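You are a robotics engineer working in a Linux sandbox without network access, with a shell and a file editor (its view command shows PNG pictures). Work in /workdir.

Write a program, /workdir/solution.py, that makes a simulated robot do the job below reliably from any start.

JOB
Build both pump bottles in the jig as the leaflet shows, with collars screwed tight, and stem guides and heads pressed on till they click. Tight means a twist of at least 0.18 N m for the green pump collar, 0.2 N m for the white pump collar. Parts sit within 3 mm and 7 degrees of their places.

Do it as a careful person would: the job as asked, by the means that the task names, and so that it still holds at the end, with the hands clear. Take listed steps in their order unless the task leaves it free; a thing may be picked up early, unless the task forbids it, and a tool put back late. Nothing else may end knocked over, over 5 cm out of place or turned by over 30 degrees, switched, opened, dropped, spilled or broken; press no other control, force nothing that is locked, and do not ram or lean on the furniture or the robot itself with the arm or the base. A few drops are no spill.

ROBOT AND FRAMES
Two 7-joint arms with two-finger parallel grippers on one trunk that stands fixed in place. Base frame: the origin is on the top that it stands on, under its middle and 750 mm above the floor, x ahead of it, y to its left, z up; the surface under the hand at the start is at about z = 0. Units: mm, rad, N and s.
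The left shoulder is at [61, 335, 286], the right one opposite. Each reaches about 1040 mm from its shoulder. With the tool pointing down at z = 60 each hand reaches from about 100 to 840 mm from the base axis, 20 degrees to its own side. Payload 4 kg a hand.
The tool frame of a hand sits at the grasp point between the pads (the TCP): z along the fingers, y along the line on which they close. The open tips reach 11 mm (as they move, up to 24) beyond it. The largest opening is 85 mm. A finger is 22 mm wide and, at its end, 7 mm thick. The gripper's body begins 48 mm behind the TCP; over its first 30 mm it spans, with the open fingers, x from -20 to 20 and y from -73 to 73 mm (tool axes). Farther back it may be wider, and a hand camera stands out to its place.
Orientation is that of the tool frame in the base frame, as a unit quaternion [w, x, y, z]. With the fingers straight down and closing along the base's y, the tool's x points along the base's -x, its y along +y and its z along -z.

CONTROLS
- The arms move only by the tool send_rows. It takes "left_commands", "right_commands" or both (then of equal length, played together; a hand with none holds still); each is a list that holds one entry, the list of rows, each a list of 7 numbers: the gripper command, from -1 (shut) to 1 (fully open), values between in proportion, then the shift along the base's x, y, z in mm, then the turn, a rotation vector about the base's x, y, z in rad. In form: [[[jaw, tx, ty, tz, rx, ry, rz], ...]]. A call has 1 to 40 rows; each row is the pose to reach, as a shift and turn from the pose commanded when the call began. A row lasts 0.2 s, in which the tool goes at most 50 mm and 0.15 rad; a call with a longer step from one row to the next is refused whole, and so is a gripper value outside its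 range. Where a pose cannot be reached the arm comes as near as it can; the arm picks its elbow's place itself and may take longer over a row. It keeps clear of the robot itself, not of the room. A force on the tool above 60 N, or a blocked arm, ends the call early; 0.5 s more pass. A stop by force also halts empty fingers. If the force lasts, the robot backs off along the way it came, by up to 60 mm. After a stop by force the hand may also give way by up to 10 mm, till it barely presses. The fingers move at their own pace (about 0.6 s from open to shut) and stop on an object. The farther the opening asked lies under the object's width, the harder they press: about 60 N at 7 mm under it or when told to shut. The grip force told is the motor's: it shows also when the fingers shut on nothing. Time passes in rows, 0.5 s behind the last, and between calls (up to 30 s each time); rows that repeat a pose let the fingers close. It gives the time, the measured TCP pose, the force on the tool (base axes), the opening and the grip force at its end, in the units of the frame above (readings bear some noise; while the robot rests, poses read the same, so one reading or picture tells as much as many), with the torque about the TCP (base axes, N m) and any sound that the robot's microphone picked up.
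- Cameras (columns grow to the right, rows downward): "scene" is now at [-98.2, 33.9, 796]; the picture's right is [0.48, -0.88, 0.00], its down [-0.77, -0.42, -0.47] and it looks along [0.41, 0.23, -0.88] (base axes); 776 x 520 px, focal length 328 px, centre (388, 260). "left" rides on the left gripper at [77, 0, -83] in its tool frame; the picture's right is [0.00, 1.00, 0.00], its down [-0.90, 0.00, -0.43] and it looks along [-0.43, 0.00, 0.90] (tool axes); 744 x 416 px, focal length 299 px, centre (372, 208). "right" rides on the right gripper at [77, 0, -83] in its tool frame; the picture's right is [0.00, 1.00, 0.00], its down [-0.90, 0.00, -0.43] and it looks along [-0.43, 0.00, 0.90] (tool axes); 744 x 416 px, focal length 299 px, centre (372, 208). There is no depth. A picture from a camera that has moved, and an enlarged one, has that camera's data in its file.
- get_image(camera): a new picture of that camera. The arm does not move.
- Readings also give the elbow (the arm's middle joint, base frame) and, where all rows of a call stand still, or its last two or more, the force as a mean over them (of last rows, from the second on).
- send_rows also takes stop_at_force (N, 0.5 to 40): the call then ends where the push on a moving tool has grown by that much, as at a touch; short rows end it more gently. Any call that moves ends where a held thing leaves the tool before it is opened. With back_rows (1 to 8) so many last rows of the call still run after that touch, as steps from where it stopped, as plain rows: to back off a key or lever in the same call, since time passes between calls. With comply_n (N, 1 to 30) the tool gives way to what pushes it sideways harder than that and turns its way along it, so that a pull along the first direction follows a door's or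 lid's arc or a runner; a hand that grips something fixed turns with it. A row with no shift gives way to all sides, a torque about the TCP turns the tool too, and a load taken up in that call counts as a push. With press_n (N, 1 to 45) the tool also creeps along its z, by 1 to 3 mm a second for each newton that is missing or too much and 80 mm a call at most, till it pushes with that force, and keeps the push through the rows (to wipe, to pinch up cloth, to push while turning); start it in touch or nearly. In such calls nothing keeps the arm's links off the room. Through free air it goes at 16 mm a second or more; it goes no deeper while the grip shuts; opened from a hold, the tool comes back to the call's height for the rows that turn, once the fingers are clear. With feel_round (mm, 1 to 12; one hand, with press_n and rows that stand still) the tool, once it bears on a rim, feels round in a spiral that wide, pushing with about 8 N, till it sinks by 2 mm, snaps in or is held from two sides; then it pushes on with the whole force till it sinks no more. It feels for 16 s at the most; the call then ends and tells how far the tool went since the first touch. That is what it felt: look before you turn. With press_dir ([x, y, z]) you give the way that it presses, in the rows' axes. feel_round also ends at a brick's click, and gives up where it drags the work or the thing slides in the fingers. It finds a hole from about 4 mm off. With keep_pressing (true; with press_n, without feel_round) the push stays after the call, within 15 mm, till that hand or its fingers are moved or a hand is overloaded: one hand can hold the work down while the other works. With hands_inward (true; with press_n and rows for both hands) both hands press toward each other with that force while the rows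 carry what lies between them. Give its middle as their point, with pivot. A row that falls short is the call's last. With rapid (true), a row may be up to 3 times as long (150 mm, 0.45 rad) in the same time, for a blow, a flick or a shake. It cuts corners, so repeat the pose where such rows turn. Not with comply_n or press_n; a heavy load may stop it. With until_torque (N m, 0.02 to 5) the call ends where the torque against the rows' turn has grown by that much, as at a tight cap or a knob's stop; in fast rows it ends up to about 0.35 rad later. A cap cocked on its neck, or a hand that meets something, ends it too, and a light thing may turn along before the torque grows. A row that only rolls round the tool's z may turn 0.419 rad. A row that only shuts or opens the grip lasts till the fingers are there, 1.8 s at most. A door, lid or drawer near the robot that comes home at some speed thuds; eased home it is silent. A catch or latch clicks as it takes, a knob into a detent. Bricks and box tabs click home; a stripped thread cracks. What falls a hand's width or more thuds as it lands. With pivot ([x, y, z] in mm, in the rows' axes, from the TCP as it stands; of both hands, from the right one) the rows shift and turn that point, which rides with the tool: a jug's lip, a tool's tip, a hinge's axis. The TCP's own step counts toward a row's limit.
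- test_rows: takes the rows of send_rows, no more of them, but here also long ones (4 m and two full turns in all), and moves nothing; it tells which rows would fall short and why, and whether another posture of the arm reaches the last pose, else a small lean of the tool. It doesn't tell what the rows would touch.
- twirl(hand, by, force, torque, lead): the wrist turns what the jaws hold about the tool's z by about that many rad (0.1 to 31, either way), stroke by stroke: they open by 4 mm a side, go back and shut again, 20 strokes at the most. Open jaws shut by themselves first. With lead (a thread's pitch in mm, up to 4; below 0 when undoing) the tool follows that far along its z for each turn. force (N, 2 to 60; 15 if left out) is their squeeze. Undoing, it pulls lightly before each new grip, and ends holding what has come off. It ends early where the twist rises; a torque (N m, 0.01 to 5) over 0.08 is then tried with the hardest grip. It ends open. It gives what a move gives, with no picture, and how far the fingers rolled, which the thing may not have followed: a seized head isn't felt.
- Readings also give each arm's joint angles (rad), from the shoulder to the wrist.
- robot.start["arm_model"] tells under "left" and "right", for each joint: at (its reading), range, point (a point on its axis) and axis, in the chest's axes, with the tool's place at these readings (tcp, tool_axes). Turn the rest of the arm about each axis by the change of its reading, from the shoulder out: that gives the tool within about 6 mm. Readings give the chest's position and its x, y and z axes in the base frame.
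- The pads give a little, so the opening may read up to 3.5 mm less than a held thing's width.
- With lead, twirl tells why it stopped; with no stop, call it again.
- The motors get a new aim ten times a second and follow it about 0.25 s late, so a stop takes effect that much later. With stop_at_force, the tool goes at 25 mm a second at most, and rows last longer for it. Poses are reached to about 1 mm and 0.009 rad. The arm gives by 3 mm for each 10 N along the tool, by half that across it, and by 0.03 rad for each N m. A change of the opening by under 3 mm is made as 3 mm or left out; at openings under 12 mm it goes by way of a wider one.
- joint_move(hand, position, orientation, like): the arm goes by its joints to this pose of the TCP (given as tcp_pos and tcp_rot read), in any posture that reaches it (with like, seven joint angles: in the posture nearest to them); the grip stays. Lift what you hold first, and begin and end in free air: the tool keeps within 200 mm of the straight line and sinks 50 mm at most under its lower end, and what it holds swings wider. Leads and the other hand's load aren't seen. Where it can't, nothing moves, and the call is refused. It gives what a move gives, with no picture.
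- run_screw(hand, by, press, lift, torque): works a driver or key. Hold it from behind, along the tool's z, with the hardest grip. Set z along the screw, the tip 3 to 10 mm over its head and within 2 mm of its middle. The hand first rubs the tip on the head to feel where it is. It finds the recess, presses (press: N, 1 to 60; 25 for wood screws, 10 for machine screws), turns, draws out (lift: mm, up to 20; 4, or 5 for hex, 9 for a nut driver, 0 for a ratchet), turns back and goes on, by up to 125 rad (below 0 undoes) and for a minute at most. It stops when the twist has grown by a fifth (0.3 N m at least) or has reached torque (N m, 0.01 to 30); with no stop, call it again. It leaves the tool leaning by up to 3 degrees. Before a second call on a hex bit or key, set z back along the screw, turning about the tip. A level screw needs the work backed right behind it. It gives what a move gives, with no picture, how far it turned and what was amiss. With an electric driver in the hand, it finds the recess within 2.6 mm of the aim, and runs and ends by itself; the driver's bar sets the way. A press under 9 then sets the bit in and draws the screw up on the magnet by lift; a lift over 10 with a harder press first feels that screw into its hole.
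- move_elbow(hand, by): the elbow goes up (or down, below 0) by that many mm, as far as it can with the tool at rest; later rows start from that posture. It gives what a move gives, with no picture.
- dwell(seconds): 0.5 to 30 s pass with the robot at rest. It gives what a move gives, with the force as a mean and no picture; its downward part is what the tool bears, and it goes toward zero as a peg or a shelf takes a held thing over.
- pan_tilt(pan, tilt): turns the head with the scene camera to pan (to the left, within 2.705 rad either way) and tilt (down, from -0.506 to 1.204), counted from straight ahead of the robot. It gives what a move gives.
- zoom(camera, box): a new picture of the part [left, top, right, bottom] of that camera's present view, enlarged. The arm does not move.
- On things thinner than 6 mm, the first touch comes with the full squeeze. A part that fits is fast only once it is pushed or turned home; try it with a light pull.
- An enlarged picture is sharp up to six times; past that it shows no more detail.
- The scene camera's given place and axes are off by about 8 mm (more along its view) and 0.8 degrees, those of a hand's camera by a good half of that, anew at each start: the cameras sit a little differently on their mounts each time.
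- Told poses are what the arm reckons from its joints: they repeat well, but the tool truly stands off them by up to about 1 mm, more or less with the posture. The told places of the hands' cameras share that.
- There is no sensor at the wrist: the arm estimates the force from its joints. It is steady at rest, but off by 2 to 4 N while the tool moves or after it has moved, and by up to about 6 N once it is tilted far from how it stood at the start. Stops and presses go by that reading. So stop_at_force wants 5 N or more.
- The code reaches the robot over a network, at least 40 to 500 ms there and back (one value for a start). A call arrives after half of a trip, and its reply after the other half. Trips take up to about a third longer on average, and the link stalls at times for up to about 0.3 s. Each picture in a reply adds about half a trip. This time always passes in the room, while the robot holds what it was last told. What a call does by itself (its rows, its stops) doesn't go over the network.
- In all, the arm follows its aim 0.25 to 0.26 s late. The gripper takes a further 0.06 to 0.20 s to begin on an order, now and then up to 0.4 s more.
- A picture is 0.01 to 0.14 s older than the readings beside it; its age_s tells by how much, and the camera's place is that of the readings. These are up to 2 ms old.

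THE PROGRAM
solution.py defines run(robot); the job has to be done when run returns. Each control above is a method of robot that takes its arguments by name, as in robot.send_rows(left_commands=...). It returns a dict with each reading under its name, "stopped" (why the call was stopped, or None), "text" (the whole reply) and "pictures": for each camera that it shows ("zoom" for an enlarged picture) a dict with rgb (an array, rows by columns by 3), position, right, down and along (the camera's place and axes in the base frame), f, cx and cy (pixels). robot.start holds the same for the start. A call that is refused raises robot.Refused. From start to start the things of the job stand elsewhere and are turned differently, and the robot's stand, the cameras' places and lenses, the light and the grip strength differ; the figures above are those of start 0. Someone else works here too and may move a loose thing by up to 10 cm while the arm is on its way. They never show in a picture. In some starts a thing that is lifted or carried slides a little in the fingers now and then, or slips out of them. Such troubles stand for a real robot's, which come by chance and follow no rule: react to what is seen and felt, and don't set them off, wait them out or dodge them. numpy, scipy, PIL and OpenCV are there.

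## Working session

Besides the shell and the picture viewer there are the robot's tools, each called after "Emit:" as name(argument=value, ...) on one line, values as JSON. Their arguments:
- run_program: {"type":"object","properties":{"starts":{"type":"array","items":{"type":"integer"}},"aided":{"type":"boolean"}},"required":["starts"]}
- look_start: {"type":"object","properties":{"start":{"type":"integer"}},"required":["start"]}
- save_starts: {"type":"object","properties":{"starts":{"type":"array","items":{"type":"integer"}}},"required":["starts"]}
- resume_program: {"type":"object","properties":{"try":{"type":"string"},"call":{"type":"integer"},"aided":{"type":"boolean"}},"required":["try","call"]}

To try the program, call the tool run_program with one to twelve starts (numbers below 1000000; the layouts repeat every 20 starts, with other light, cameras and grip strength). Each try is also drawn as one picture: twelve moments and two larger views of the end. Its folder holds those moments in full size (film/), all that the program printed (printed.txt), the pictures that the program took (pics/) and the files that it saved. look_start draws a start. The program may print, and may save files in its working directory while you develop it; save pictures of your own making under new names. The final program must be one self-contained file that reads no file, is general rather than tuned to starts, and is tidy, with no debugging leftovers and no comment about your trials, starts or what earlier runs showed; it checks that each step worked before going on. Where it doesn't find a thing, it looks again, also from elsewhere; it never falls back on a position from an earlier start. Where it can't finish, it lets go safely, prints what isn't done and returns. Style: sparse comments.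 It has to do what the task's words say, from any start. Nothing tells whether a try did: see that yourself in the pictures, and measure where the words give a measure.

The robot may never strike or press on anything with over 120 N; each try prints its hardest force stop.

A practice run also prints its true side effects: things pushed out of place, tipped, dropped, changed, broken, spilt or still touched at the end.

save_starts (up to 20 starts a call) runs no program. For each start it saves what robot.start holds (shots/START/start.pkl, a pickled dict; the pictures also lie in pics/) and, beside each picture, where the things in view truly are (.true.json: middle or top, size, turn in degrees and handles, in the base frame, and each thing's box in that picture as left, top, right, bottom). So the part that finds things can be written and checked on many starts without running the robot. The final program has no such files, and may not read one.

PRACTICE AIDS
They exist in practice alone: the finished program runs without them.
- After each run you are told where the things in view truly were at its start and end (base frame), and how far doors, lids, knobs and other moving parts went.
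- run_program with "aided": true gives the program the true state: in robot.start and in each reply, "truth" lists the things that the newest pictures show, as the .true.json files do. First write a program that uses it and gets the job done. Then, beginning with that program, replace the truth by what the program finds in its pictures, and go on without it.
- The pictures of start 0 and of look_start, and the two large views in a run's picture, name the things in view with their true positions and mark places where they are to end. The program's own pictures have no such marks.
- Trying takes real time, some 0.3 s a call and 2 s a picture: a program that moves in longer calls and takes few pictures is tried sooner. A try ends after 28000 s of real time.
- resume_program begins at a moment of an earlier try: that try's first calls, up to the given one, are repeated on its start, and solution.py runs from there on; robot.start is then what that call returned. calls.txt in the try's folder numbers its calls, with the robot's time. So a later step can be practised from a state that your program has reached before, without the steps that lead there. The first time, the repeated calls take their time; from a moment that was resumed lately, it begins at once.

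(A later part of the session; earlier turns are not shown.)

```bash
cd /workdir && cat src/h_job.py
```

```text
# ---------------------------------------------------------------- moving parts about

LANDMARKS = {BOTTLE: [SOCKET], CHAMBER: [BOTTLE], BALL: [CHAMBER], SPRING: [CHAMBER], PISTON: [CHAMBER],
             COLLAR: [CHAMBER, PISTON], GUIDE: [PISTON, COLLAR], HEAD: [PISTON, GUIDE]}
OFFSETS = grid(*[np.arange(-15, 16) * .2] * 2, [0]).reshape(-1, 3)
PUSHES = 10, 17, 24, 31, 38, 45, 45
ATTEMPTS = 7


class Hopeless(Exception):
    """The job cannot be finished."""


class Handler(Bench):

    def go(self, arm, p, R, u):
        if not arm.travel(p, R, u, self.solids(arm)):
            raise Trouble(f'the {arm.side} arm finds no free way')

    def study(self, arm, parts, margin):
        X = np.concatenate([part.points() for part in parts])
        return develop(arm.look(np.concatenate([X + margin * way for way in CIRCLE[::12]])), parts[0].middle())

    def carrier(self):
        return next((arm for arm in self.arms if arm.held), None)

    def rise(self, arm):
        """Goes straight up till the fingers and what they hold are above everything."""
        low = arm.holding().lowest() if arm.held else arm.p[2] + lowest(arm.R, finger_points(arm.gap))
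        if low < self.ceiling() - 1:
            arm.line(arm.p + (self.ceiling() - low) * UP, step=30.)

    def options(self, part, slants, goal, near=()):
        """The ways to take a part and bring it to a goal; either end of a lying spring may come first."""
        ways = [part] + [part.flipped()] * bool(part.kind is SPRING and lean(part.R[:, 2]) > 1)
        solids = self.solids(None, [part]), self.solids(None, [part, *near])
        for arm in self.arms:
            for way in ways:
                for plan in plans(arm, way, slants, goal, self.ceiling(), *solids):
                    plan.cost += .6 * (not self.other(arm).parked())
                    yield plan

    def ways_in(self, part, pump):
        """Plans that bring a part straight into a pump; one that is pressed or screwed on has to be gripped square."""
        if part.kind.slants is SQUARE and lean(part.R[:, 2]) > .1:
            return []
        return list(self.options(part, part.kind.slants, into_pump(part.kind, pump.axis, self.spout_axes), pump.parts.values()))

    def take(self, options):
        """Picks a part up by the cheapest of the plans; returns the arm."""
        plan = min(options, key=lambda plan: plan.cost)
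        arm, part, kind = plan.arm, plan.part, plan.part.kind
        self.make_way(arm)
        arm.failed.append(plan.start[1])
        arm.grip(plan.opening)
        self.go(arm, *plan.start)
        views = [self.study(arm, [part], 20)]
        p, R = part.foot + part.R @ plan.grip[0], part.R @ plan.grip[1]
        arm.move(p - HOVER * R[:, 2], R)
        views.append(self.study(arm, [part], 12))
        self.forget(part)
        self.last_seen[kind], screens = part.middle(), self.screens()
        seen = refined(part, views, screens)
        note('take', part, arm.side, 'cost %.1f slant %.2f' % (plan.cost, lean(-plan.grip[1][:, 2])), plan.opening, seen.foot, difference(seen, part), round(rating(seen, views, screens), 2))  #dbg
        if rating(seen, views, screens) < .42:
            arm.failed.pop()
            raise Trouble(f'the {part} is not where it was')
        self.loose.append(seen)
        p, R = seen.foot + seen.R @ plan.grip[0], seen.R @ plan.grip[1]
        if finger_room(p[None], R[None], [plan.opening], self.solids(None, [seen])) < -1.5:
            raise Trouble(f'the {part} has to be taken another way')
        arm.move(p - 32 * R[:, 2], R)
        if arm.touch(p, 3.) and norm(arm.p - p) > 2:
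            raise Trouble(f'the fingers met something on their way to the {part}')
        arm.grip(0)
        self.forget(seen)
        self.fallen.add(kind)
        p, R = arm.measured()
        held = seen.carried(-R.T @ p, R.T)
        squared = rotvec(swing(held.R[:, 2], unit(held.R[:, 2] * vec(1, 0, 1))))
        arm.held = moved(held, np.r_[0, -held.at(kind.levels[0])[1], 0, squared])
        note('   gap', arm.gap, arm.read('grasp_force'), held.middle())  #dbg
        arm.holding()
        arm.line(arm.p + 25 * UP, step=6.)
        self.rise(arm)
        arm.holding()
        return arm

    def bring(self, arm, goal, near=()):
        """Carries the held part to where the camera overlooks a goal; returns how it is to be put there."""
        way = placing(arm, arm.held.kind, arm.hold(), goal, self.ceiling(), self.solids(None, near), arm.joints())
        if not way:
            raise Trouble(f'the {arm.held} cannot be put down with this grip')
        self.make_way(arm)
        self.go(arm, *way.start)
        return way

    def examine(self, arm, marks):
        """A picture of the marks and the held part, whose place in the hand it measures."""
        view = self.study(arm, marks + [arm.holding()], 7)
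        p, R = view.hand
        arm.held = in_hand(arm.held.carried(p, R), view).carried(-R.T @ p, R.T)
        return view

    def set_down(self, arm):
        """Puts the held part on a free spot of the table."""
        way = self.bring(arm, onto_table(arm.held.kind, *self.free_spots(arm.p)))
        self.examine(arm, [])
        p, R = arm.pose_for(way.foot, way.axes)
        arm.move(vec(*p[:2], arm.p[2]), R)
        arm.move(p + 30 * UP)
        arm.touch(p - 4 * UP, 2.)
        note('   set down', arm.held, arm.holding().foot, way.foot)  #dbg
        if arm.holding().lowest() > 8:
            self.fittings.setdefault('unknown', []).append(ball(arm.holding().middle() - 20 * UP, 20))
            raise Trouble(f'something lies under the {arm.held}')
        part = arm.release()
        part.foot[2] -= part.lowest()
        self.loose.append(part)
        self.rise(arm)

    def shove(self, options):
        """Pushes a part along the table by the cheapest of the plans, and looks where it has gone."""
        cost, arm, part, start, p = min(options, key=lambda option: option[0])
        note('shove', part, cost, arm.side, start[1][:, 1:].T)  #dbg
        self.make_way(arm)
        arm.failed.append(start[1])
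        arm.grip(0)
        self.go(arm, *start)
        way = start[1][:, 1]
        if arm.touch(p, 5.) and norm(arm.p - p) > 3:
            raise Trouble(f'the fingers met something on their way to the {part}')
        arm.touch(arm.p + SHOVE * way, 5.)
        self.forget(part)
        self.last_seen[part.kind] = part.middle() + arm.p - p
        self.fallen.add(part.kind)
        arm.line(arm.p - 8 * way)
        self.rise(arm)
        self.hunt(part.kind)

    def rearrange(self, parts):
        """Moves one of the parts to open ground, pushing it if it cannot be gripped; returns whether there was a way."""
        options = [plan for part in parts for plan in self.options(part, ANY, onto_table(part.kind, *self.free_spots(part.foot)))]
        if options:
            self.set_down(self.take(options))
            return True
        options = [option for part in parts for arm in self.arms for option in shoves(arm, part, self.ceiling(), self.solids(None, [part]))]
        if options:
            self.shove(options)
        return bool(options)

    def recover(self):
        """Gets both hands into free air, and notes where a part was lost."""
        for arm in sorted(self.arms, key=lambda arm: -arm.p[2]):
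            arm.call('dwell', seconds=.5)
            arm.resync()
            if arm.held and not arm.holds():
                self.last_seen[arm.held.kind], arm.held = arm.p, None
            if not arm.held and arm.read('grasp_force') > 4:
                arm.ease()
                arm.grip(min(arm.gap + 14, 85))
            self.rise(arm)

    def persist(self, step, *arguments, attempts=ATTEMPTS):
        """Repeats a step till it works, getting the hands clear in between; returns whether it did."""
        for arm in self.arms:
            arm.failed = []
        for _ in range(attempts):
            try:
                step(*arguments)
                return True
            except (Trouble, self.robot.Refused) as trouble:
                print(trouble)
                note('TROUBLE')  #dbg
                self.recover()
        return False


# ---------------------------------------------------------------- the job

class Job(Handler):

    def sight(self, arm, pump, kinds):
        """Measures where the pump's axis is."""
        marks, screens = [pump.parts[kind] for kind in kinds], self.screens(pump.parts.values())
        view = self.examine(arm, marks) if arm.held else self.study(arm, marks, 7)
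        shift, score = level_shift(marks, [view], screens + (arm.holding().screens() if arm.held else []), 5)
        note('   sight', shift, round(score, 2), pump.axis + shift[:2])  #dbg
        if score < .5:
            self.jig_doubted = True
            raise Trouble(f'the {marks[0]} is not where it was')
        pump.shift(shift)

    def feel_in(self, arm, pump, axes, pecks):
        """Lowers the held part into the pump; where it lands on an edge, it tries the likeliest other places."""
        kind, axis = arm.held.kind, vec(*pump.axis, 0)
        rest = rest_height(kind, *arm.hold())
        likely, errors, height = (1 + norm(OFFSETS) ** 2) ** -2, [np.zeros(3)], kind.entry
        arm.move(*arm.pose_for(axis + (self.ceiling() - 10) * UP, axes))
        for _ in range(pecks):
            aim = OFFSETS[likely.argmax()] - np.mean(errors, 0)
            arm.move(*arm.pose_for(axis + aim + height * UP, axes))
            arm.touch(arm.p + (rest - 2.5 * (rest == kind.rest) - height) * UP, 1.2)
            part = arm.holding()
            landed, height = (part.middle() - axis) * vec(1, 1, 0), min(part.foot[2] + 3, kind.entry + 3)
            note('   felt', aim[:2], landed[:2], round(part.foot[2], 1), arm.read('ft_force'))  #dbg
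            if part.foot[2] < rest + 2.5 and (kind not in (GUIDE, HEAD) or self.press(arm)):
                return True
            likely = likely * (1 - .9 * np.exp(-2 * norm(OFFSETS - landed) ** 2))
            errors.append(landed - aim)
        return False

    def press(self, arm):
        """Presses the held part on, harder and harder, till it clicks; returns False for a head that has missed its stem."""
        start = aim = arm.read('tcp_pos')
        outward, last = unit((aim - SHOULDER[arm.side]) * vec(1, 1, 0)), 4

        def push(force):
            nonlocal last
            back = (aim - arm.read('tcp_pos')) * vec(1, 1, 0) - .06 * (force - last) * outward
            rows, last = np.outer(np.minimum(np.arange(1, 9) / 4, 1), np.r_[back, 0, 0, 0]), force
            text = arm.rows(rows, press_n=force, press_dir=[0, 0, -1], keep_pressing=True)['text']
            note('   press', force, arm.read('tcp_pos') - start, round(arm.holding().foot[2], 1), arm.read('ft_force'))  #dbg
            return 'snap' in text or 'click' in text
        for force in PUSHES:
            clicked = push(force)
            missed = arm.held.kind is HEAD and force > 15 and start[2] - arm.read('tcp_pos')[2] < 1 and not clicked
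            if clicked or missed:
                break
        aim = arm.read('tcp_pos')
        for force in [last / 2] * (last > 20) + [3]:
            clicked |= push(force)
        if not (clicked or missed):
            raise Trouble(f'the {arm.held} does not click')
        return clicked

    def put_in(self, arm, pump):
        kind = arm.held.kind
        way = self.bring(arm, into_pump(kind, pump.axis, self.spout_axes), pump.parts.values())
        for _ in range(3):
            self.sight(arm, pump, LANDMARKS[kind])
            if self.feel_in(arm, pump, way.axes, 8):
                break
            self.rise(arm)
            arm.move(*way.start[:2])
        else:
            raise Trouble(f'the {arm.held} does not go in')
        arm.release()
        self.last_seen[kind], part = vec(*pump.axis, 0), pump.fitted(kind, self.spout_axes)
        if kind is HEAD:
            pump.parts[HEAD] = part
            self.aim_spout(arm, pump, way)
        elif kind in (BALL, SPRING):
            self.accept(pump, part, self.look_down(arm, pump, kind))
        else:
            seen, score = self.look_over(arm, pump, part, way)
            upright = abs(seen.foot[2] - part.foot[2]) < 4.5 and lean(seen.R[:, 2]) < .1
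            self.accept(pump, part, 1 if kind is GUIDE else ramp(score, .6, .78) * (1 if upright else .5))
        self.fallen.discard(kind)

    def look_over(self, arm, pump, part, way):
        """Looks from two places at a part that was just let go; returns how it is seen, and how plainly."""
        arm.move(arm.p + (max(self.ceiling(), part.at(part.kind.height)[2] + 18) + 30 - arm.p[2]) * UP)
        views = [self.study(arm, [part], 8)]
        arm.move(way.start[0] + max(arm.p[2] - way.start[0][2], 0) * UP, way.start[1])
        views.append(self.study(arm, [part], 8))
        seen, score = relocated(part, views, self.screens(pump.parts.values()))
        note('   check', part, difference(seen, part), round(score, 2))  #dbg
        return seen, score

    def look_down(self, arm, pump, kind):
        """Looks down the chamber; returns from 0 to 1 how surely it holds the ball or the spring."""
        self.rise(arm)
        chamber = pump.parts[CHAMBER]
        try:
            arm.vantage(vec(*pump.axis, MOUTH), 190, UP, ALL_ROUND, self.solids(arm), [0])
        except Trouble:
            arm = self.other(arm)
            self.make_way(arm)
            arm.vantage(vec(*pump.axis, MOUTH), 190, UP, ALL_ROUND, self.solids(arm), [0])
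        view = self.study(arm, [chamber], 8)
        shine = glint(kind, view, pump.axis + level_shift([chamber], [view], (), 3)[0][:2])
        note('   bore', kind.name, round(shine, 2))  #dbg
        return ramp(shine, .2, .3) if kind is BALL else ramp(shine, .12, .2)

    def accept(self, pump, part, sure):
        """Counts a part as put in, unless it is plainly absent or turns up beside its place."""
        if sure < 1:
            missing = len(self.missing(part.kind))
            self.hunt(part.kind, 1)
            self.forget(part)
            if not sure or len(self.missing(part.kind)) < missing:
                raise Trouble(f'the {part} has not stayed in its place')
        pump.parts[part.kind] = part

    def aim_spout(self, arm, pump, way):
        """Turns a head that has clicked on till its spout points along the jig."""
        head, p, R = pump.parts[HEAD], arm.p, arm.R
        for _ in range(3):
            seen, score = self.look_over(arm, pump, head, way)
            error = difference(seen, head)[5]
            if abs(error) < .05 or score < .55:
                return
            arm.move(vec(*p[:2], arm.p[2]), about(2, error) @ R)
            arm.touch(p, 3.)
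            arm.grip(HEAD.width - 4)
            arm.line(arm.p, R)
            arm.grip(HEAD.width + 10)

    def fetch(self, kind, pump):
        """Picks up a suitable part, setting it down first where it cannot be gripped as it lies; returns the arm."""
        self.hunt(kind)
        for _ in range(4):
            parts = [part for part in self.loose if str(part) == str(pump.model(kind))]
            options = [plan for part in parts for plan in self.ways_in(part, pump)]
            if options:
                return self.take(options)
            if not self.rearrange(parts):
                break
        raise Hopeless(f"the {pump.model(kind)} cannot be {'gripped' if parts else 'found'}")

    def install(self, kind, pump):
        if kind in pump.parts:
            return
        arm = self.carrier()
        if self.jig_doubted:
            self.jig_doubted = False
            self.follow_jig(self.other(arm) if arm else self.left)
        if arm and (self.regrip or arm.held.kind is not kind):
            self.set_down(arm)
            arm = None
        self.regrip = bool(arm)
        self.put_in(arm or self.fetch(kind, pump), pump)

    def crowded(self, part):
        """Whether a part would be hard to take once the pumps beside it have been built up to its step."""
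        step, later = ORDER.index(part.kind), copy.copy(self)
        later.loose = [other for other in self.loose if ORDER.index(other.kind) >= step]
        later.pumps = [Pump(pump.glass, pump.trim, socket) for pump, socket in zip(self.pumps, self.sockets)]
        for pump in later.pumps:
            pump.parts.update({kind: pump.fitted(kind, self.spout_axes) for kind in ORDER[:step + 1]})
        own = [pump for pump in later.pumps if str(pump.model(part.kind)) == str(part)][-1]
        del own.parts[part.kind]
        return not any(plan.cost < 7 for plan in later.ways_in(part, own))

    def tidy(self):
        """Moves parts that lie too near the jig to open ground."""
        if self.carrier():
            self.set_down(self.carrier())
        for kind in ORDER[3:]:
            for _ in range(3):
                near = [part for part in self.loose if part.kind is kind and norm(self.sockets - part.middle()).min() < 130]
                if not self.rearrange([part for part in near if self.crowded(part)]):
                    break

    def twist(self, arm):
        """The mean torque on a still hand against a clockwise turn."""
        readings = []
        for _ in range(3):
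            arm.call('dwell', seconds=.5)
            readings.append(arm.read('wrist_torque')[2])
        return np.mean(readings)

    def screw(self, pump):
        """Screws a collar tight with one hand while the other holds the bottle."""
        if self.jig_doubted:
            self.jig_doubted = False
            self.follow_jig(self.left)
        solids = self.solids(None, pump.parts.values())
        options = [option for arm in self.arms for option in screwings(arm, self.other(arm), pump.axis, self.ceiling(), solids)]
        if not options:
            raise Hopeless(f'the {pump.glass} bottle cannot be held')
        cost, holder, over, hold, first, length = min(options, key=lambda option: option[0])
        note('screw plan', round(cost, 1), holder.side, -over[1][:, 2], over[2], -first[1][:, 2], first[2], round(length, 2))  #dbg
        arm, collar = self.other(holder), pump.parts[COLLAR]
        self.make_way(holder)
        holder.failed.append(over[1])
        holder.grip(85)
        self.go(holder, *over)
        if holder.touch(hold, 5.):
            raise Trouble(f'the hand met something on its way to the {pump.glass} bottle')
        holder.grip(52)
        note('   hold', holder.gap, holder.read('grasp_force'), holder.read('ft_force'))  #dbg
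        arm.grip(COLLAR_GAP)
        self.go(arm, *first)
        self.sight(arm, pump, [PISTON, COLLAR])
        arm.move(vec(*wrench_place(pump.axis, 0, first[1])[:2], arm.p[2]))
        self.wind(arm, pump, first[1], length)
        arm.move(*first[:2])
        holder.grip(85)
        self.make_way(holder)
        holder.move(over[0])
        pump.tight = True

    def wind(self, arm, pump, start, length):
        """Turns the collar stroke by stroke till the hand feels it tight."""
        rolls = np.linspace(0, length, int(length / .13) + 2)
        R, collar, squeeze = about(2, -rolls) @ start, pump.parts[COLLAR], 4.
        for _ in range(int(20 / length) + 4):
            path = wrench_place(pump.axis, collar.foot[2], R) - np.outer(rolls, PITCH / (2 * np.pi) * UP)
            arm.line(path[0], R[0], 8.)
            if pump.twist > .3:
                return
            arm.grip(COLLAR.width - squeeze)
            if abs(arm.gap - COLLAR.width) > 3.5:
                raise Trouble(f'the {collar} is not between the fingers')
            before = arm.measured()[1]
            reply = arm.rows(np.c_[path - path[0], -np.outer(rolls, UP)][1:], press_n=7, press_dir=[0, 0, -1], until_torque=.3)
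            rolled = -rotvec(arm.measured()[1] @ before.T)[2]
            pump.turned += rolled
            collar.foot[2] = max(COLLAR.rest - pump.turned * PITCH / (2 * np.pi), COLLAR.seat)
            note('   stroke', round(rolled, 2), round(pump.turned, 2), arm.read('tcp_pos') - path[0], arm.gap, arm.read('grasp_force'), arm.read('ft_force'), bool(reply['stopped']))  #dbg
            trying = pump.turned > (7 if reply['stopped'] else 12)
            if trying:
                arm.rows(np.outer(np.arange(1, 6) / 5, [0, 0, 0, 0, 0, -.15]))
                twist = self.twist(arm)
            arm.ease()
            arm.grip(COLLAR_GAP)
            if trying:
                pump.twist = twist - self.twist(arm)
                note('   twist', round(pump.twist, 2))  #dbg
                squeeze = min(squeeze + .7 * (pump.turned > 9.5), 7)
        raise Trouble(f'the {collar} does not come tight')

    def build(self):
        self.jig_doubted = False
        if not self.persist(self.explore, attempts=3):
            raise Hopeless('the work cannot be made out')
        self.persist(self.tidy, attempts=3)
        for kind in ORDER:
            for pump in self.pumps:
                self.regrip = False
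                if not self.persist(self.install, kind, pump):
                    raise Hopeless(f'the {pump.model(kind)} will not go into the {pump.glass} pump')
                if kind is COLLAR and not self.persist(self.screw, pump, attempts=4):
                    raise Hopeless(f'the {pump.trim} collar cannot be screwed tight')

    def withdraw(self):
        """Puts down what is still held and takes both hands away."""
        arm = self.carrier()
        if arm:
            self.set_down(arm)
        for arm in self.arms:
            arm.park(self.solids(arm))


def run(robot):
    job = Job(robot)
    try:
        job.build()
        print('Both pumps are built.')
        job.follow_jig(job.left)  #dbg
    except Hopeless as reason:
        print(f'Stopped: {reason}.')
        for pump in job.pumps:
            undone = [kind.name for kind in ORDER if kind not in pump.parts] + ['tightening the collar'] * (not pump.tight)
            print(f"Not done on the {pump.glass} bottle: {', '.join(undone) or 'nothing'}.")
        job.recover()
    job.persist(job.withdraw, attempts=3)
```

```bash
cd /workdir && cat src/g_room.py src/f_plan.py
```

```text
# ---------------------------------------------------------------- finding the way round the work

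COLOURS = ('blue', 'green'), ('brown', 'white')
SMALL_PARTS, TALL_PARTS, PATCH = vec(70, -195, 0), vec(60, 175, 0), vec(150, 125)
PEGS = (-100, 5.5, 14), (-60, 4.2, 19), (-20, 8, 19), (100, 4, 19)


class Pump:
    """A socket of the jig and what has been put into it."""

    def __init__(self, glass, trim, socket):
        self.glass, self.trim = glass, trim
        self.parts = {SOCKET: Part(SOCKET, glass, socket.copy())}
        self.axis = socket[:2].copy()
        self.turned, self.twist, self.tight = 0., 0., False

    def model(self, kind):
        colours = {BOTTLE: self.glass, CHAMBER: 'cream', PISTON: 'cream', BALL: 'steel', SPRING: 'steel'}
        return Part(kind, colours.get(kind, self.trim), bare=CHAMBER_BARE * (kind is CHAMBER))

    def fitted(self, kind, axes):
        """The part as it looks when it has just been put in."""
        foot = vec(*self.axis, kind.rest if kind is COLLAR else kind.seat)
        return Part(kind, self.model(kind).colour, foot, axes, {CHAMBER: CHAMBER_BARE, PISTON: 32.}.get(kind, 0.))

    def shift(self, shift):
        self.axis = self.axis + shift[:2]
        for part in self.parts.values():
            part.foot = part.foot + shift


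class Bench:
    """Both arms, and what is known of the things round them."""

    def __init__(self, robot):
        self.robot, self.readings = robot, dict(robot.start)
        self.arms = [Arm(robot, side, self.readings) for side in SHOULDER]
        self.left, self.right = self.arms
        self.fixed = [block((-300, -1200, -200), (1200, 1200, 0)), Rod(vec(0, 0, 0), vec(0, 0, 130), 65),
                      Rod(vec(0, 0, 0), vec(-40, 0, 850), 45)]
        self.fixed += [Rod(s * vec(1, 1, 0), s + 30 * UP, 58) for s in SHOULDER.values()]
        self.fittings, self.loose, self.pumps, self.pedestals = {}, [], [], []
        self.last_seen, self.fallen = {}, set()

    def other(self, arm):
        return self.arms[arm is self.left]

    def known(self):
        return self.loose + [part for pump in self.pumps for part in pump.parts.values() if part.kind is not SOCKET]

    def ceiling(self):
        """The height over which things are carried."""
        return max([141] + [part.points()[:, 2].max() for part in self.known()]) + 18

    def solids(self, arm=None, without=()):
        things = self.fixed + [s for group in self.fittings.values() for s in group]
        things += [s for part in self.known() if part not in without for s in part.solids()]
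        return things + (self.other(arm).solids() if arm else [])

    def make_way(self, arm):
        self.other(arm).park(self.solids(self.other(arm)))

    def set_jig(self, sockets):
        self.sockets, self.jig = sockets, sockets.mean(0) * vec(1, 1, 0)
        along = unit(sockets[0] - sockets[1])
        self.jig_axes = np.stack([np.cross(along, UP), along, UP], 1)
        self.spout_axes = self.jig_axes @ about(2, np.pi / 2)
        self.fittings['jig'] = [Box(self.jig + UP * JIG_TOP / 2, self.jig_axes, (50.5, 90.5, JIG_TOP / 2))]

    def find_jig(self):
        """Finds the jig, the wall and the leaflet roughly, with the head's camera."""
        view = View(self.robot.start['pictures']['scene'])
        pan, tilt = self.readings['head pan, tilt']
        for turned in (0, .35, -.35, None):
            sockets = find_rings(view, vec(300, 100, 0), 500, 2.)
            if sockets is not None:
                break
            if turned is None:
                raise Trouble('the jig is not to be seen')
            if not turned:
                for arm in self.arms:
                    arm.park(self.solids(arm))
            self.robot.pan_tilt(pan=pan + turned, tilt=tilt)
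            view = View(self.robot.get_image(camera='scene')['pictures']['scene'])
        self.set_jig(sockets)
        self.borders = [(point - self.jig, inward) for _, point, inward in room_borders(view, self.jig)]
        self.fence()
        self.fittings['parts board'] = [block(self.jig + vec(-200, -400, 0), self.jig + vec(300, -90, 70))]
        self.fittings['rack'] = [block(self.jig + vec(-130, 90, 0), self.jig + vec(300, 400, 145))]

    def fence(self):
        """Keeps the arms off the wall, the leaflet and the unexplored side of the table."""
        (wall, into_wall), (leaflet, into_leaflet) = self.borders
        axes = np.stack([into_wall, np.cross(UP, into_wall), UP], 1)
        self.fittings['wall'] = [Box(self.jig + wall + 195 * into_wall, axes, (200, 1500, 1500))]
        axes = np.stack([into_leaflet, np.cross(UP, into_leaflet), UP], 1) @ about(1, .38)
        self.fittings['leaflet'] = [Box(self.jig + leaflet + axes @ vec(292, 0, 0), axes, (300, 900, 310))]
        self.fittings['clutter'] = [block((170, -1100, 0), (1100, self.jig[1] - 430, 270))]

    def calibrate(self, arm):
        """Fits the camera's mounting and the jig's place to views of the two rings."""
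        self.make_way(arm)
        views, edges = [], []
        roll = np.pi / 2 if arm is self.left else -np.pi / 2
        for way, shift in ((1, -115), (1, 55), (-1, 55), (-1, -115), (0, -80), (0, 30), (2, -30)):
            arm.vantage(self.jig + vec(0, shift, JIG_TOP), 235, UP, [way * roll], self.solids(arm))
            view = arm.look(self.jig + grid([-65, 65], [-105, 105], [JIG_TOP]).reshape(-1, 3) @ self.jig_axes.T)
            rough = find_rings(view, self.jig, 140, 1.)
            note('cal', arm.side, arm.p, arm.joints(), rough is not None)  #dbg
            if rough is None:
                continue
            views.append(view)
            edges.append([ring_edge(view, centre) for centre in rough])
            if len(views) >= 4:
                arm.first_view.correct(fit_rings(views[-4:], edges[-4:], rough)[1])
                sockets, correction, misfit = fit_rings(views[-4:], edges[-4:], rough, more=pad_misfit(arm.first_view, arm.first_gap))
                if misfit < .5:
                    self.set_jig(sockets)
                    bare = sockets.mean(0) + grid([-44, -40, 40, 44], [-6, 0, 6], [0]).reshape(-1, 3) @ self.jig_axes.T
                    arm.correction = correction
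                    arm.cast = np.median([tones(view.rectified(bare)) for view in views], (0, 1)) * vec(0, 1, 1)
                    note('fit', sockets[:, :2].ravel(), correction, arm.cast, round(misfit, 3))  #dbg
                    return
        raise Trouble(f'the {arm.side} camera does not see the jig well')

    def follow_jig(self, arm):
        """Looks whether the jig has been moved; what stands in it goes along."""
        self.make_way(arm)
        arm.vantage(self.jig + JIG_TOP * UP, 380, UP, ALL_ROUND[::4], self.solids(arm))
        view = arm.look(self.jig + grid([-200, 200], [-200, 200], [JIG_TOP]).reshape(-1, 3))
        rough = find_rings(view, self.jig, 230, 1.)
        if rough is not None:
            sockets, _, misfit = fit_rings([view], [[ring_edge(view, centre) for centre in rough]], rough, arm.correction)
            note('jig', sockets - self.sockets, misfit)  #dbg
            if misfit < .8 and norm(sockets - self.sockets).max() > 2:
                for pump, shift in zip(self.pumps, sockets - self.sockets):
                    pump.shift(shift)
                self.set_jig(sockets)

    def views_of(self, arm, centre, half):
        """Pictures of a level patch from four sides."""
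        self.make_way(arm)
        corners, views = centre + grid([-half[0], half[0]], [-half[1], half[1]], [0]).reshape(-1, 3), []
        for azimuth in np.radians([-45, 45, 135, -135]):
            arm.vantage(centre, max(2.6 * half[1], 230) + centre[2] / 2, unit(UP + .55 * heading(azimuth)), [0, np.pi], self.solids(arm))
            views.append(develop(arm.look(corners), centre))
        return views

    def find_board(self, views, centre):
        """Finds the parts board by its outline; the balls are looked for on its pedestals."""
        span = np.arange(-250, 250, 1.)
        X = grid(centre[0] + span, centre[1] + span, [BOARD_TOP])[:, :, 0]
        mask = (hull(views, 'not wood', X) > .6) & (clearance(X[..., None, :], 0, self.fittings['jig'] + self.fittings['leaflet']) > 5)
        mask = cv2.morphologyEx(np.uint8(mask), cv2.MORPH_OPEN, cv2.getStructuringElement(cv2.MORPH_ELLIPSE, (81, 81)))
        for contour in cv2.findContours(mask, cv2.RETR_EXTERNAL, cv2.CHAIN_APPROX_NONE)[0]:
            corners = cv2.boxPoints(cv2.minAreaRect(contour))[:, ::-1] + X[0, 0, :2]
            short, long = sorted(np.diff(corners[:3], axis=0), key=norm)
            note('board', corners.mean(0), norm(long), norm(short), np.degrees(np.arctan(long[1] / long[0])))  #dbg
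            if abs(norm(long) - 244) < 12 and abs(norm(short) - 124) < 12:
                middle, axes = vec(*corners.mean(0), 0), about(2, np.arctan(long[1] / long[0]))
                places = {x: [middle + axes @ vec(x, y, 0) for y in (-35, 25)] for x, _, _ in PEGS}
                self.fittings['parts board'] = [Box(middle, axes, (122, 62, BOARD_TOP))]
                self.fittings['pegs'] = [Rod(foot, foot + top * UP, radius) for x, radius, top in PEGS for foot in places[x]]
                self.pedestals = [foot + BALL_FOOT * UP for foot in places[PEGS[0][0]]]
                return

    def find_rack(self):
        chambers = [part for part in self.loose if part.kind is CHAMBER and lean(part.R[:, 2]) < .2]
        if len(chambers) == 2 and abs(norm(chambers[0].foot - chambers[1].foot) - 70) < 4:
            along = unit((chambers[0].foot - chambers[1].foot) * vec(1, 1, 0))
            middle = (chambers[0].foot + chambers[1].foot) / 2 * vec(1, 1, 0)
            axes = np.stack([np.cross(along, UP), along, UP], 1)
            self.fittings['rack'] = [Box(middle + (RACK_TOP - 3) * UP, axes, (30, 70, 3))]
            self.fittings['rack posts'] = [Box(middle + axes @ vec(0, y, 62), axes, (28, 6, 62)) for y in (-62, 62)]

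    def screens(self, without=()):
        boxes = self.fittings['jig'] + (self.fittings['rack'] if 'rack posts' in self.fittings else [])
        return boxes + [box for part in self.known() if part not in without for box in part.screens()]

    def missing(self, *kinds):
        """Models of the parts of these kinds whose place is not known."""
        models = [pump.model(kind) for pump in self.pumps for kind in ORDER]
        for part in self.known() + [arm.held for arm in self.arms if arm.held]:
            models.remove(next(model for model in models if str(model) == str(part)))
        return [model for model in models if model.kind in kinds]

    def forget(self, part):
        self.loose = [other for other in self.loose if norm(other.middle() - part.middle()) > 5]

    def survey(self, centre, kinds, tumbled=False):
        """Looks over a patch of the table for the missing parts of some kinds, and for those that have left it."""
        tall = tumbled or BOTTLE in kinds or CHAMBER in kinds
        arm = self.left if centre[1] > self.jig[1] - 60 else self.right
        views = self.views_of(arm, vec(*centre[:2], 70 if tall else 15), PATCH)
        for part in self.loose:
            screens = self.screens([part])
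            if (abs(part.middle() - centre)[:2] < PATCH).all() and (support(part, views, screens)[1] > 15).sum() > 2:
                if rating(refined(part, views, screens), views, screens) < .3:
                    note('gone', part, part.foot)  #dbg
                    self.forget(part)
                    kinds = [*kinds, part.kind]
        if self.missing(BALL) and BALL in kinds:
            self.find_board(views, centre)
            self.find_balls(views)
        low, high = vec(*centre[:2] - PATCH - 45, 1), vec(*centre[:2] + PATCH + 45, 200 if tumbled else 146 if tall else 64)
        for group in ([CHAMBER], [kind for kind in ORDER if kind not in (CHAMBER, BALL)]):
            solids = self.fixed + [solid for name in ('jig', 'wall', 'leaflet') for solid in self.fittings[name]]
            solids += [solid for part in self.known() for solid in part.solids()]
            found = search(self.missing(*set(group) & set(kinds)), views, low, high, solids, self.screens(), tumbled)
            self.loose += found
            self.find_rack()
            for part in found: note('found', part, part.foot, part.R[:, 2], round(part.score, 2))  #dbg

    def find_balls(self, views):
        screens = self.screens()
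        balls = [refined(Part(BALL, 'steel', foot), views, screens) for foot in self.pedestals]
        for part in sorted(balls, key=lambda part: -rating(part, views, screens)):
            note('ball', part.foot, rating(part, views, screens))  #dbg
            if self.missing(BALL) and not any(overlap(part, other) for other in self.loose):
                self.loose.append(part)

    def hunt(self, kind, patches=6):
        """Looks for the missing parts of a kind, where one was last seen and then farther round."""
        usual = self.jig + (TALL_PARTS if kind in (BOTTLE, CHAMBER) else SMALL_PARTS)
        centres = [self.last_seen.get(kind, usual), usual, self.jig + vec(30, 0, 0)]
        centres += [usual + shift for shift in (vec(-130, 0, 0), vec(130, 0, 0), (usual - self.jig) * vec(0, .6, 0))]
        for k, centre in enumerate(centres[:patches]):
            if self.missing(kind):
                try:
                    self.survey(centre, [kind], k > 0 or kind in self.fallen)
                except Trouble as trouble:
                    print(trouble)

    def free_spots(self, near):
        """A few bare places on the table with room round them and away from the pumps, and their costs."""
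        X = self.jig + grid(np.arange(-80, 201, 20), np.arange(-340, 100, 20), [0]).reshape(-1, 3)
        room = clearance(X[:, None] + 3 * UP, 0, self.solids()[1:], 70.)
        apart = np.min([norm(X[:, :2] - pump.axis) for pump in self.pumps], 0)
        cost = (70 - room) / 10 + np.maximum(150 - apart, 0) / 20 + norm((X - near)[:, :2]) / 150 + 99 * (room < 35)
        chosen = []
        for i in cheapest(cost, 200)[0]:
            if len(chosen) < 4 and all(norm(X[i] - X[k]) > 70 for k in chosen):
                chosen.append(i)
        return X[chosen], cost[chosen]

    def explore(self):
        self.find_jig()
        self.calibrate(self.right)
        self.pumps = [Pump(glass, trim, socket) for (glass, trim), socket in zip(COLOURS, self.sockets)]
        self.survey(self.jig + SMALL_PARTS, ORDER[2:])
        self.calibrate(self.left)
        self.survey(self.jig + TALL_PARTS, ORDER[:2])
        for kind in ORDER:
            self.hunt(kind, 2)
# ---------------------------------------------------------------- choosing how to take a part and how to put it in

HOVER, SHOVE = 55., 95.


@dataclass
class Placing:
    cost: float
    start: tuple        # the pose and posture from which the hand first looks at the place
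    foot: np.ndarray    # where the part is put, and its axes there
    axes: np.ndarray


@dataclass
class Plan:
    cost: float
    arm: Arm
    part: Part
    grip: tuple         # the tool's place and axes in the part's frame
    opening: float
    start: tuple        # the pose and posture from which the hand first looks at the part


def grips(part, slants):
    """Tool places and axes in a part's frame, and the cost of each."""
    kind, axis = part.kind, part.R[:, 2]
    across = np.cross(UP, axis) if lean(axis) > .05 else vec(0, 1, 0)
    spins = [0, np.pi] if kind is HEAD else np.arctan2(*(across @ part.R)[1::-1]) + np.arange(24) * np.pi / 12
    slants = sorted({sign * slant for slant in slants for sign in (-1, 1)})
    spin, slant, rank, depth = grid(spins, slants, range(len(kind.levels)), [1.5, 3, 5]).reshape(-1, 4).T
    cos, sin = np.cos(slant) + 1e-9, abs(np.sin(slant)) + 1e-9
    height = np.take(kind.levels, rank.astype(int)) + depth * cos + PAD_HALF * sin - 5 * (cos + sin - 1)
    above = np.minimum(kind.top - height, PAD_HALF / sin)
    touch = above + np.minimum(depth / cos, PAD_HALF / sin)
    R = about(2, spin) @ TOOL_DOWN @ about(1, slant)
    p = height[:, None] * UP - (tip_reach(kind.width) - depth)[:, None] * R[:, :, 2]
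    tilt = lean(-(part.R @ R)[:, :, 2])
    cost = 1.5 * abs(slant) + .7 * tilt + .3 * rank + np.maximum(12 - touch, 0) / 10 + np.maximum(4 - depth - above * cos, 0) / 2
    useful = (touch > 5) & (tilt < 1.15) & ((slant != 0) | (depth == 3))
    return p[useful], R[useful], cost[useful]


def finger_room(p, R, gaps, solids):
    """The least room round the fingers, at these openings and on their way in."""
    tips = np.concatenate([finger_points(gap) for gap in gaps] + [finger_points(gaps[0]) - 25 * UP])
    return clearance(p[:, None] + tips @ R.swapaxes(1, 2), 0, solids, 8.)


def tried_before(arm, R):
    """The cost of tool axes like those with which the arm has just failed."""
    return sum(2 * ((R * tried).sum((1, 2)) > 2.7) for tried in arm.failed)


def outlook(p, R, lowest, ceiling, back):
    """A pose over p where what hangs lowest under the tool clears the ceiling, drawn back so that the camera looks down."""
    p = p - back * unit(R[..., 0] * vec(1, 1, 0))
    return p + np.maximum(ceiling - lowest - p[..., 2], 0)[..., None] * UP


def lowest(R, points):
    return (R[..., 2, :] @ points.T).min(-1)


def rest_height(kind, p, R):
    """How far down a part can be brought by a tool at p with axes R in its frame."""
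    if kind not in (BALL, SPRING, PISTON):
        return kind.rest
    return max(kind.rest, MOUTH + 1.5 - p[2] - lowest(R, finger_points(kind.width)))


def into_pump(kind, axis, spout_axes):
    """A goal: for any grip, the feet and axes with which a part may end in a pump, and their costs."""
    slants = (0, -.2, .2) if kind is BALL else (0,)
    turns = np.concatenate([about(2, np.arange(24) * np.pi / 12) @ about(1, slant) for slant in slants])
    turns = spout_axes[None] if kind is HEAD else turns
    return lambda grip: (np.tile(vec(*axis, rest_height(kind, *grip)), (len(turns), 1)), turns, 3 * lean(turns[:, :, 2]))


def onto_table(kind, spots, costs):
    """A goal: on one of these spots, upright if the part can stand, or else lying."""
    slants = (-np.pi / 2, np.pi / 2) if kind is CHAMBER else (0,)
    spot, slant, roll = grid(range(len(spots)), slants, np.arange(12) * np.pi / 6).reshape(-1, 3).T
    spot = spot.astype(int)

    def goal(grip):
        turns = about(2, roll) @ about(1, slant) @ about(2, np.arctan2(grip[1][0, 1], grip[1][1, 1]))
        feet = spots[spot] - turns[:, :, 2] * vec(1, 1, 0) * kind.height / 2 - lowest(turns, np.concatenate(kind.pieces))[:, None] * UP
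        tips = (feet + turns @ grip[0])[:, 2] + lowest(turns @ grip[1], finger_points(kind.width))
        return feet, turns, costs[spot] + 99 * (tips < .5)
    return goal


def placing(arm, kind, grip, goal, ceiling, solids, posture):
    """The best way to bring a part so gripped to a goal, coming from this posture; None if there is none."""
    feet, turns, cost = goal(grip)
    p, R = feet + turns @ grip[0], turns @ grip[1]
    below = lowest(R, (np.concatenate(kind.pieces) - grip[0]) @ grip[1])
    first = outlook(p, R, below, ceiling, 45)
    u, reach = arm.paths(np.stack([first, outlook(p, R, below, ceiling - 12, 0), p]), R, kind.width + 10, solids)
    cost = cost + reach + .15 * abs(u - posture).max(1)
    for j in cheapest(cost, 1)[0]:
        return Placing(cost[j], (first[j], R[j], u[j]), feet[j], turns[j])


def plans(arm, part, slants, goal, ceiling, solids, at_goal):
    """Some of the arm's best ways to take a part so that it can be brought to a goal."""
    kind = part.kind
    grip_p, grip_R, cost = grips(part, slants)
    p, R = part.foot + grip_p @ part.R.T, part.R @ grip_R
    openings = kind.width + vec(13, 7, 4.2)
    room = np.array([finger_room(p, R, [gap, kind.width], solids) for gap in openings])
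    squeeze = vec(0, .4, 1.5)[:, None] + np.maximum(5 - room, 0) / 3 + 3 * np.maximum(.5 - room, 0)
    cost, narrow = cost + squeeze.min(0) + tried_before(arm, R), squeeze.argmin(0)
    free = np.flatnonzero(room.max(0) > -.6)
    if not len(free):
        return
    hover = p - HOVER * R[:, :, 2]
    first = outlook(hover, R, lowest(R, finger_points(openings[0])), ceiling, 80)
    lifted = p + (ceiling - part.lowest()) * UP
    u, reach = arm.paths(np.stack([first, hover, p, lifted])[:, free], R[free], openings[0], solids)
    cost = cost[free] + reach + .15 * abs(u - arm.joints()).max(1)
    found = 0
    for k in cheapest(cost, 300)[0]:
        i = free[k]
        onward = placing(arm, kind, (grip_p[i], grip_R[i]), goal, ceiling, at_goal, u[k])
        if onward:
            yield Plan(cost[k] + onward.cost, arm, part, (grip_p[i], grip_R[i]), openings[narrow[i]], (first[i], R[i], u[k]))
            found += 1
            if found == 10:
                return


def level_rolls(slants, count):
    """Tool axes with the fingers level, by slant and then clockwise all round."""
    slant, roll = grid(slants, np.arange(count) * -2 * np.pi / count).reshape(-1, 2).T
    return about(2, roll) @ about(1, slant) @ TOOL_DOWN


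def shoves(arm, part, ceiling, solids):
    """The arm's best way, if any, to push a part into the open with the back of a finger."""
    R = level_rolls([0, -.4, .4, -.8, .8], 24)
    way, X = R[:, :, 1], part.points()
    p = part.middle() + (((X - part.middle()) @ way.T).min(0) - 19)[:, None] * way - tip_reach(0) * R[:, :, 2]
    p[:, 2] = part.lowest() + 2 - lowest(R, finger_points(0))
    steps = np.linspace(0, SHOVE, 12)[:, None, None] * way
    room = np.min([finger_room(p + step, R, [0], solids) for step in steps], 0)
    lane = clearance(X[::8] + steps[:, :, None] + UP, 0, solids).min(0)
    open_ground = clearance(X[::8] + steps[-1, :, None], 0, solids[1:], 40.)
    first = outlook(p, R, lowest(R, finger_points(0)), ceiling, 0)
    u, cost = arm.paths(np.stack([first, p, p + steps[-1]]), R, 0, solids)
    cost += 2 * lean(-R[:, :, 2]) + (40 - open_ground) / 10 + 99 * ((room < 1) | (lane < -1.5)) + tried_before(arm, R)
    for j in cheapest(cost, 1)[0]:
        yield cost[j], arm, part, (first[j], R[j], u[j]), p[j]


# ---------------------------------------------------------------- choosing how to screw a collar on

COLLAR_GAP, PITCH, ROLLS = 40., 4., 32


def wrench_place(axis, foot, R):
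    """Where the tool is when it has these axes and grips a collar with its foot at that height."""
    return vec(*axis, foot + 9) - (tip_reach(COLLAR.width) - 6) * R[..., 2]


def descents(arm, p, R, gap, ceiling, solids):
    """Ways straight down to these poses: where they start, and for each swivel their postures and costs."""
    first = outlook(p, R, lowest(R, finger_points(gap)), ceiling - 6, 0)
    u, cost = arm.all_paths(np.stack([first, p]), R, gap, solids, np.linspace(-.9, .9, 7))
    room = finger_room(p, R, [gap], solids)
    return first, u, cost + 99 * (room < 2) + (8 - room) / 6 + tried_before(arm, R)


def screwings(holder, turner, axis, ceiling, solids):
    """Pairs of a hold on a bottle's body and a stroke on its collar, with their costs."""
    hold_R = level_rolls(np.outer([-1, 1], [.75, .83, .92, 1.05]).ravel(), 72)
    turn_R = level_rolls([0, -.2, .2, -.4, .4, -.6, .6], ROLLS)
    hold_p = vec(*axis, 58) - 9 * hold_R[:, :, 2]
    hold_first, hold_u, hold_cost = descents(holder, hold_p, hold_R, 85, ceiling, solids)
    turn_first, turn_u, turn_cost = descents(turner, wrench_place(axis, COLLAR.seat, turn_R), turn_R, COLLAR_GAP, ceiling, solids)
    turn_cost = turn_cost + 2 * lean(-turn_R[:, :, 2])
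    free = turn_cost < 99
    p, R, elbow, wrist = forward(turner.side, turn_u.swapaxes(1, 2)[free])
    X, radii = turner.spheres(p, R, elbow, wrist, COLLAR_GAP)
    tips = p[..., None, :] + finger_points(COLLAR_GAP)[::3] @ R.swapaxes(-1, -2)
    X, radii = np.concatenate([X, tips], -2), np.r_[radii, np.zeros(tips.shape[-2])]
    steps = np.arange(2, 8)
    for k, i in zip(*cheapest(hold_cost + 99 * (not free.any()), 150)):
        centres, sizes = holder.spheres(*forward(holder.side, hold_u[k, -1, i]), 60)
        room = ((cdist(X.reshape(-1, 3), centres) - sizes).min(1).reshape(X.shape[:-1]) - radii).min((1, 2))
        cost = turn_cost.copy()
        cost[free] += 1.3 * tightness(room)
        cost = cost.reshape(len(cost), -1, ROLLS)
        worst = np.maximum.accumulate([np.roll(cost, -n, -1) for n in range(steps[-1] + 1)])[steps]
        worst = worst.reshape(len(steps), *free.shape) + 8 / steps[:, None, None]
        for n, m, j in zip(*cheapest(worst, 1)):
            yield (hold_cost[k, i] + worst[n, m, j], holder, (hold_first[i], hold_R[i], hold_u[k, 0, i]), hold_p[i],
                   (turn_first[j], turn_R[j], turn_u[m, 0, j]), steps[n] * 2 * np.pi / ROLLS)
```

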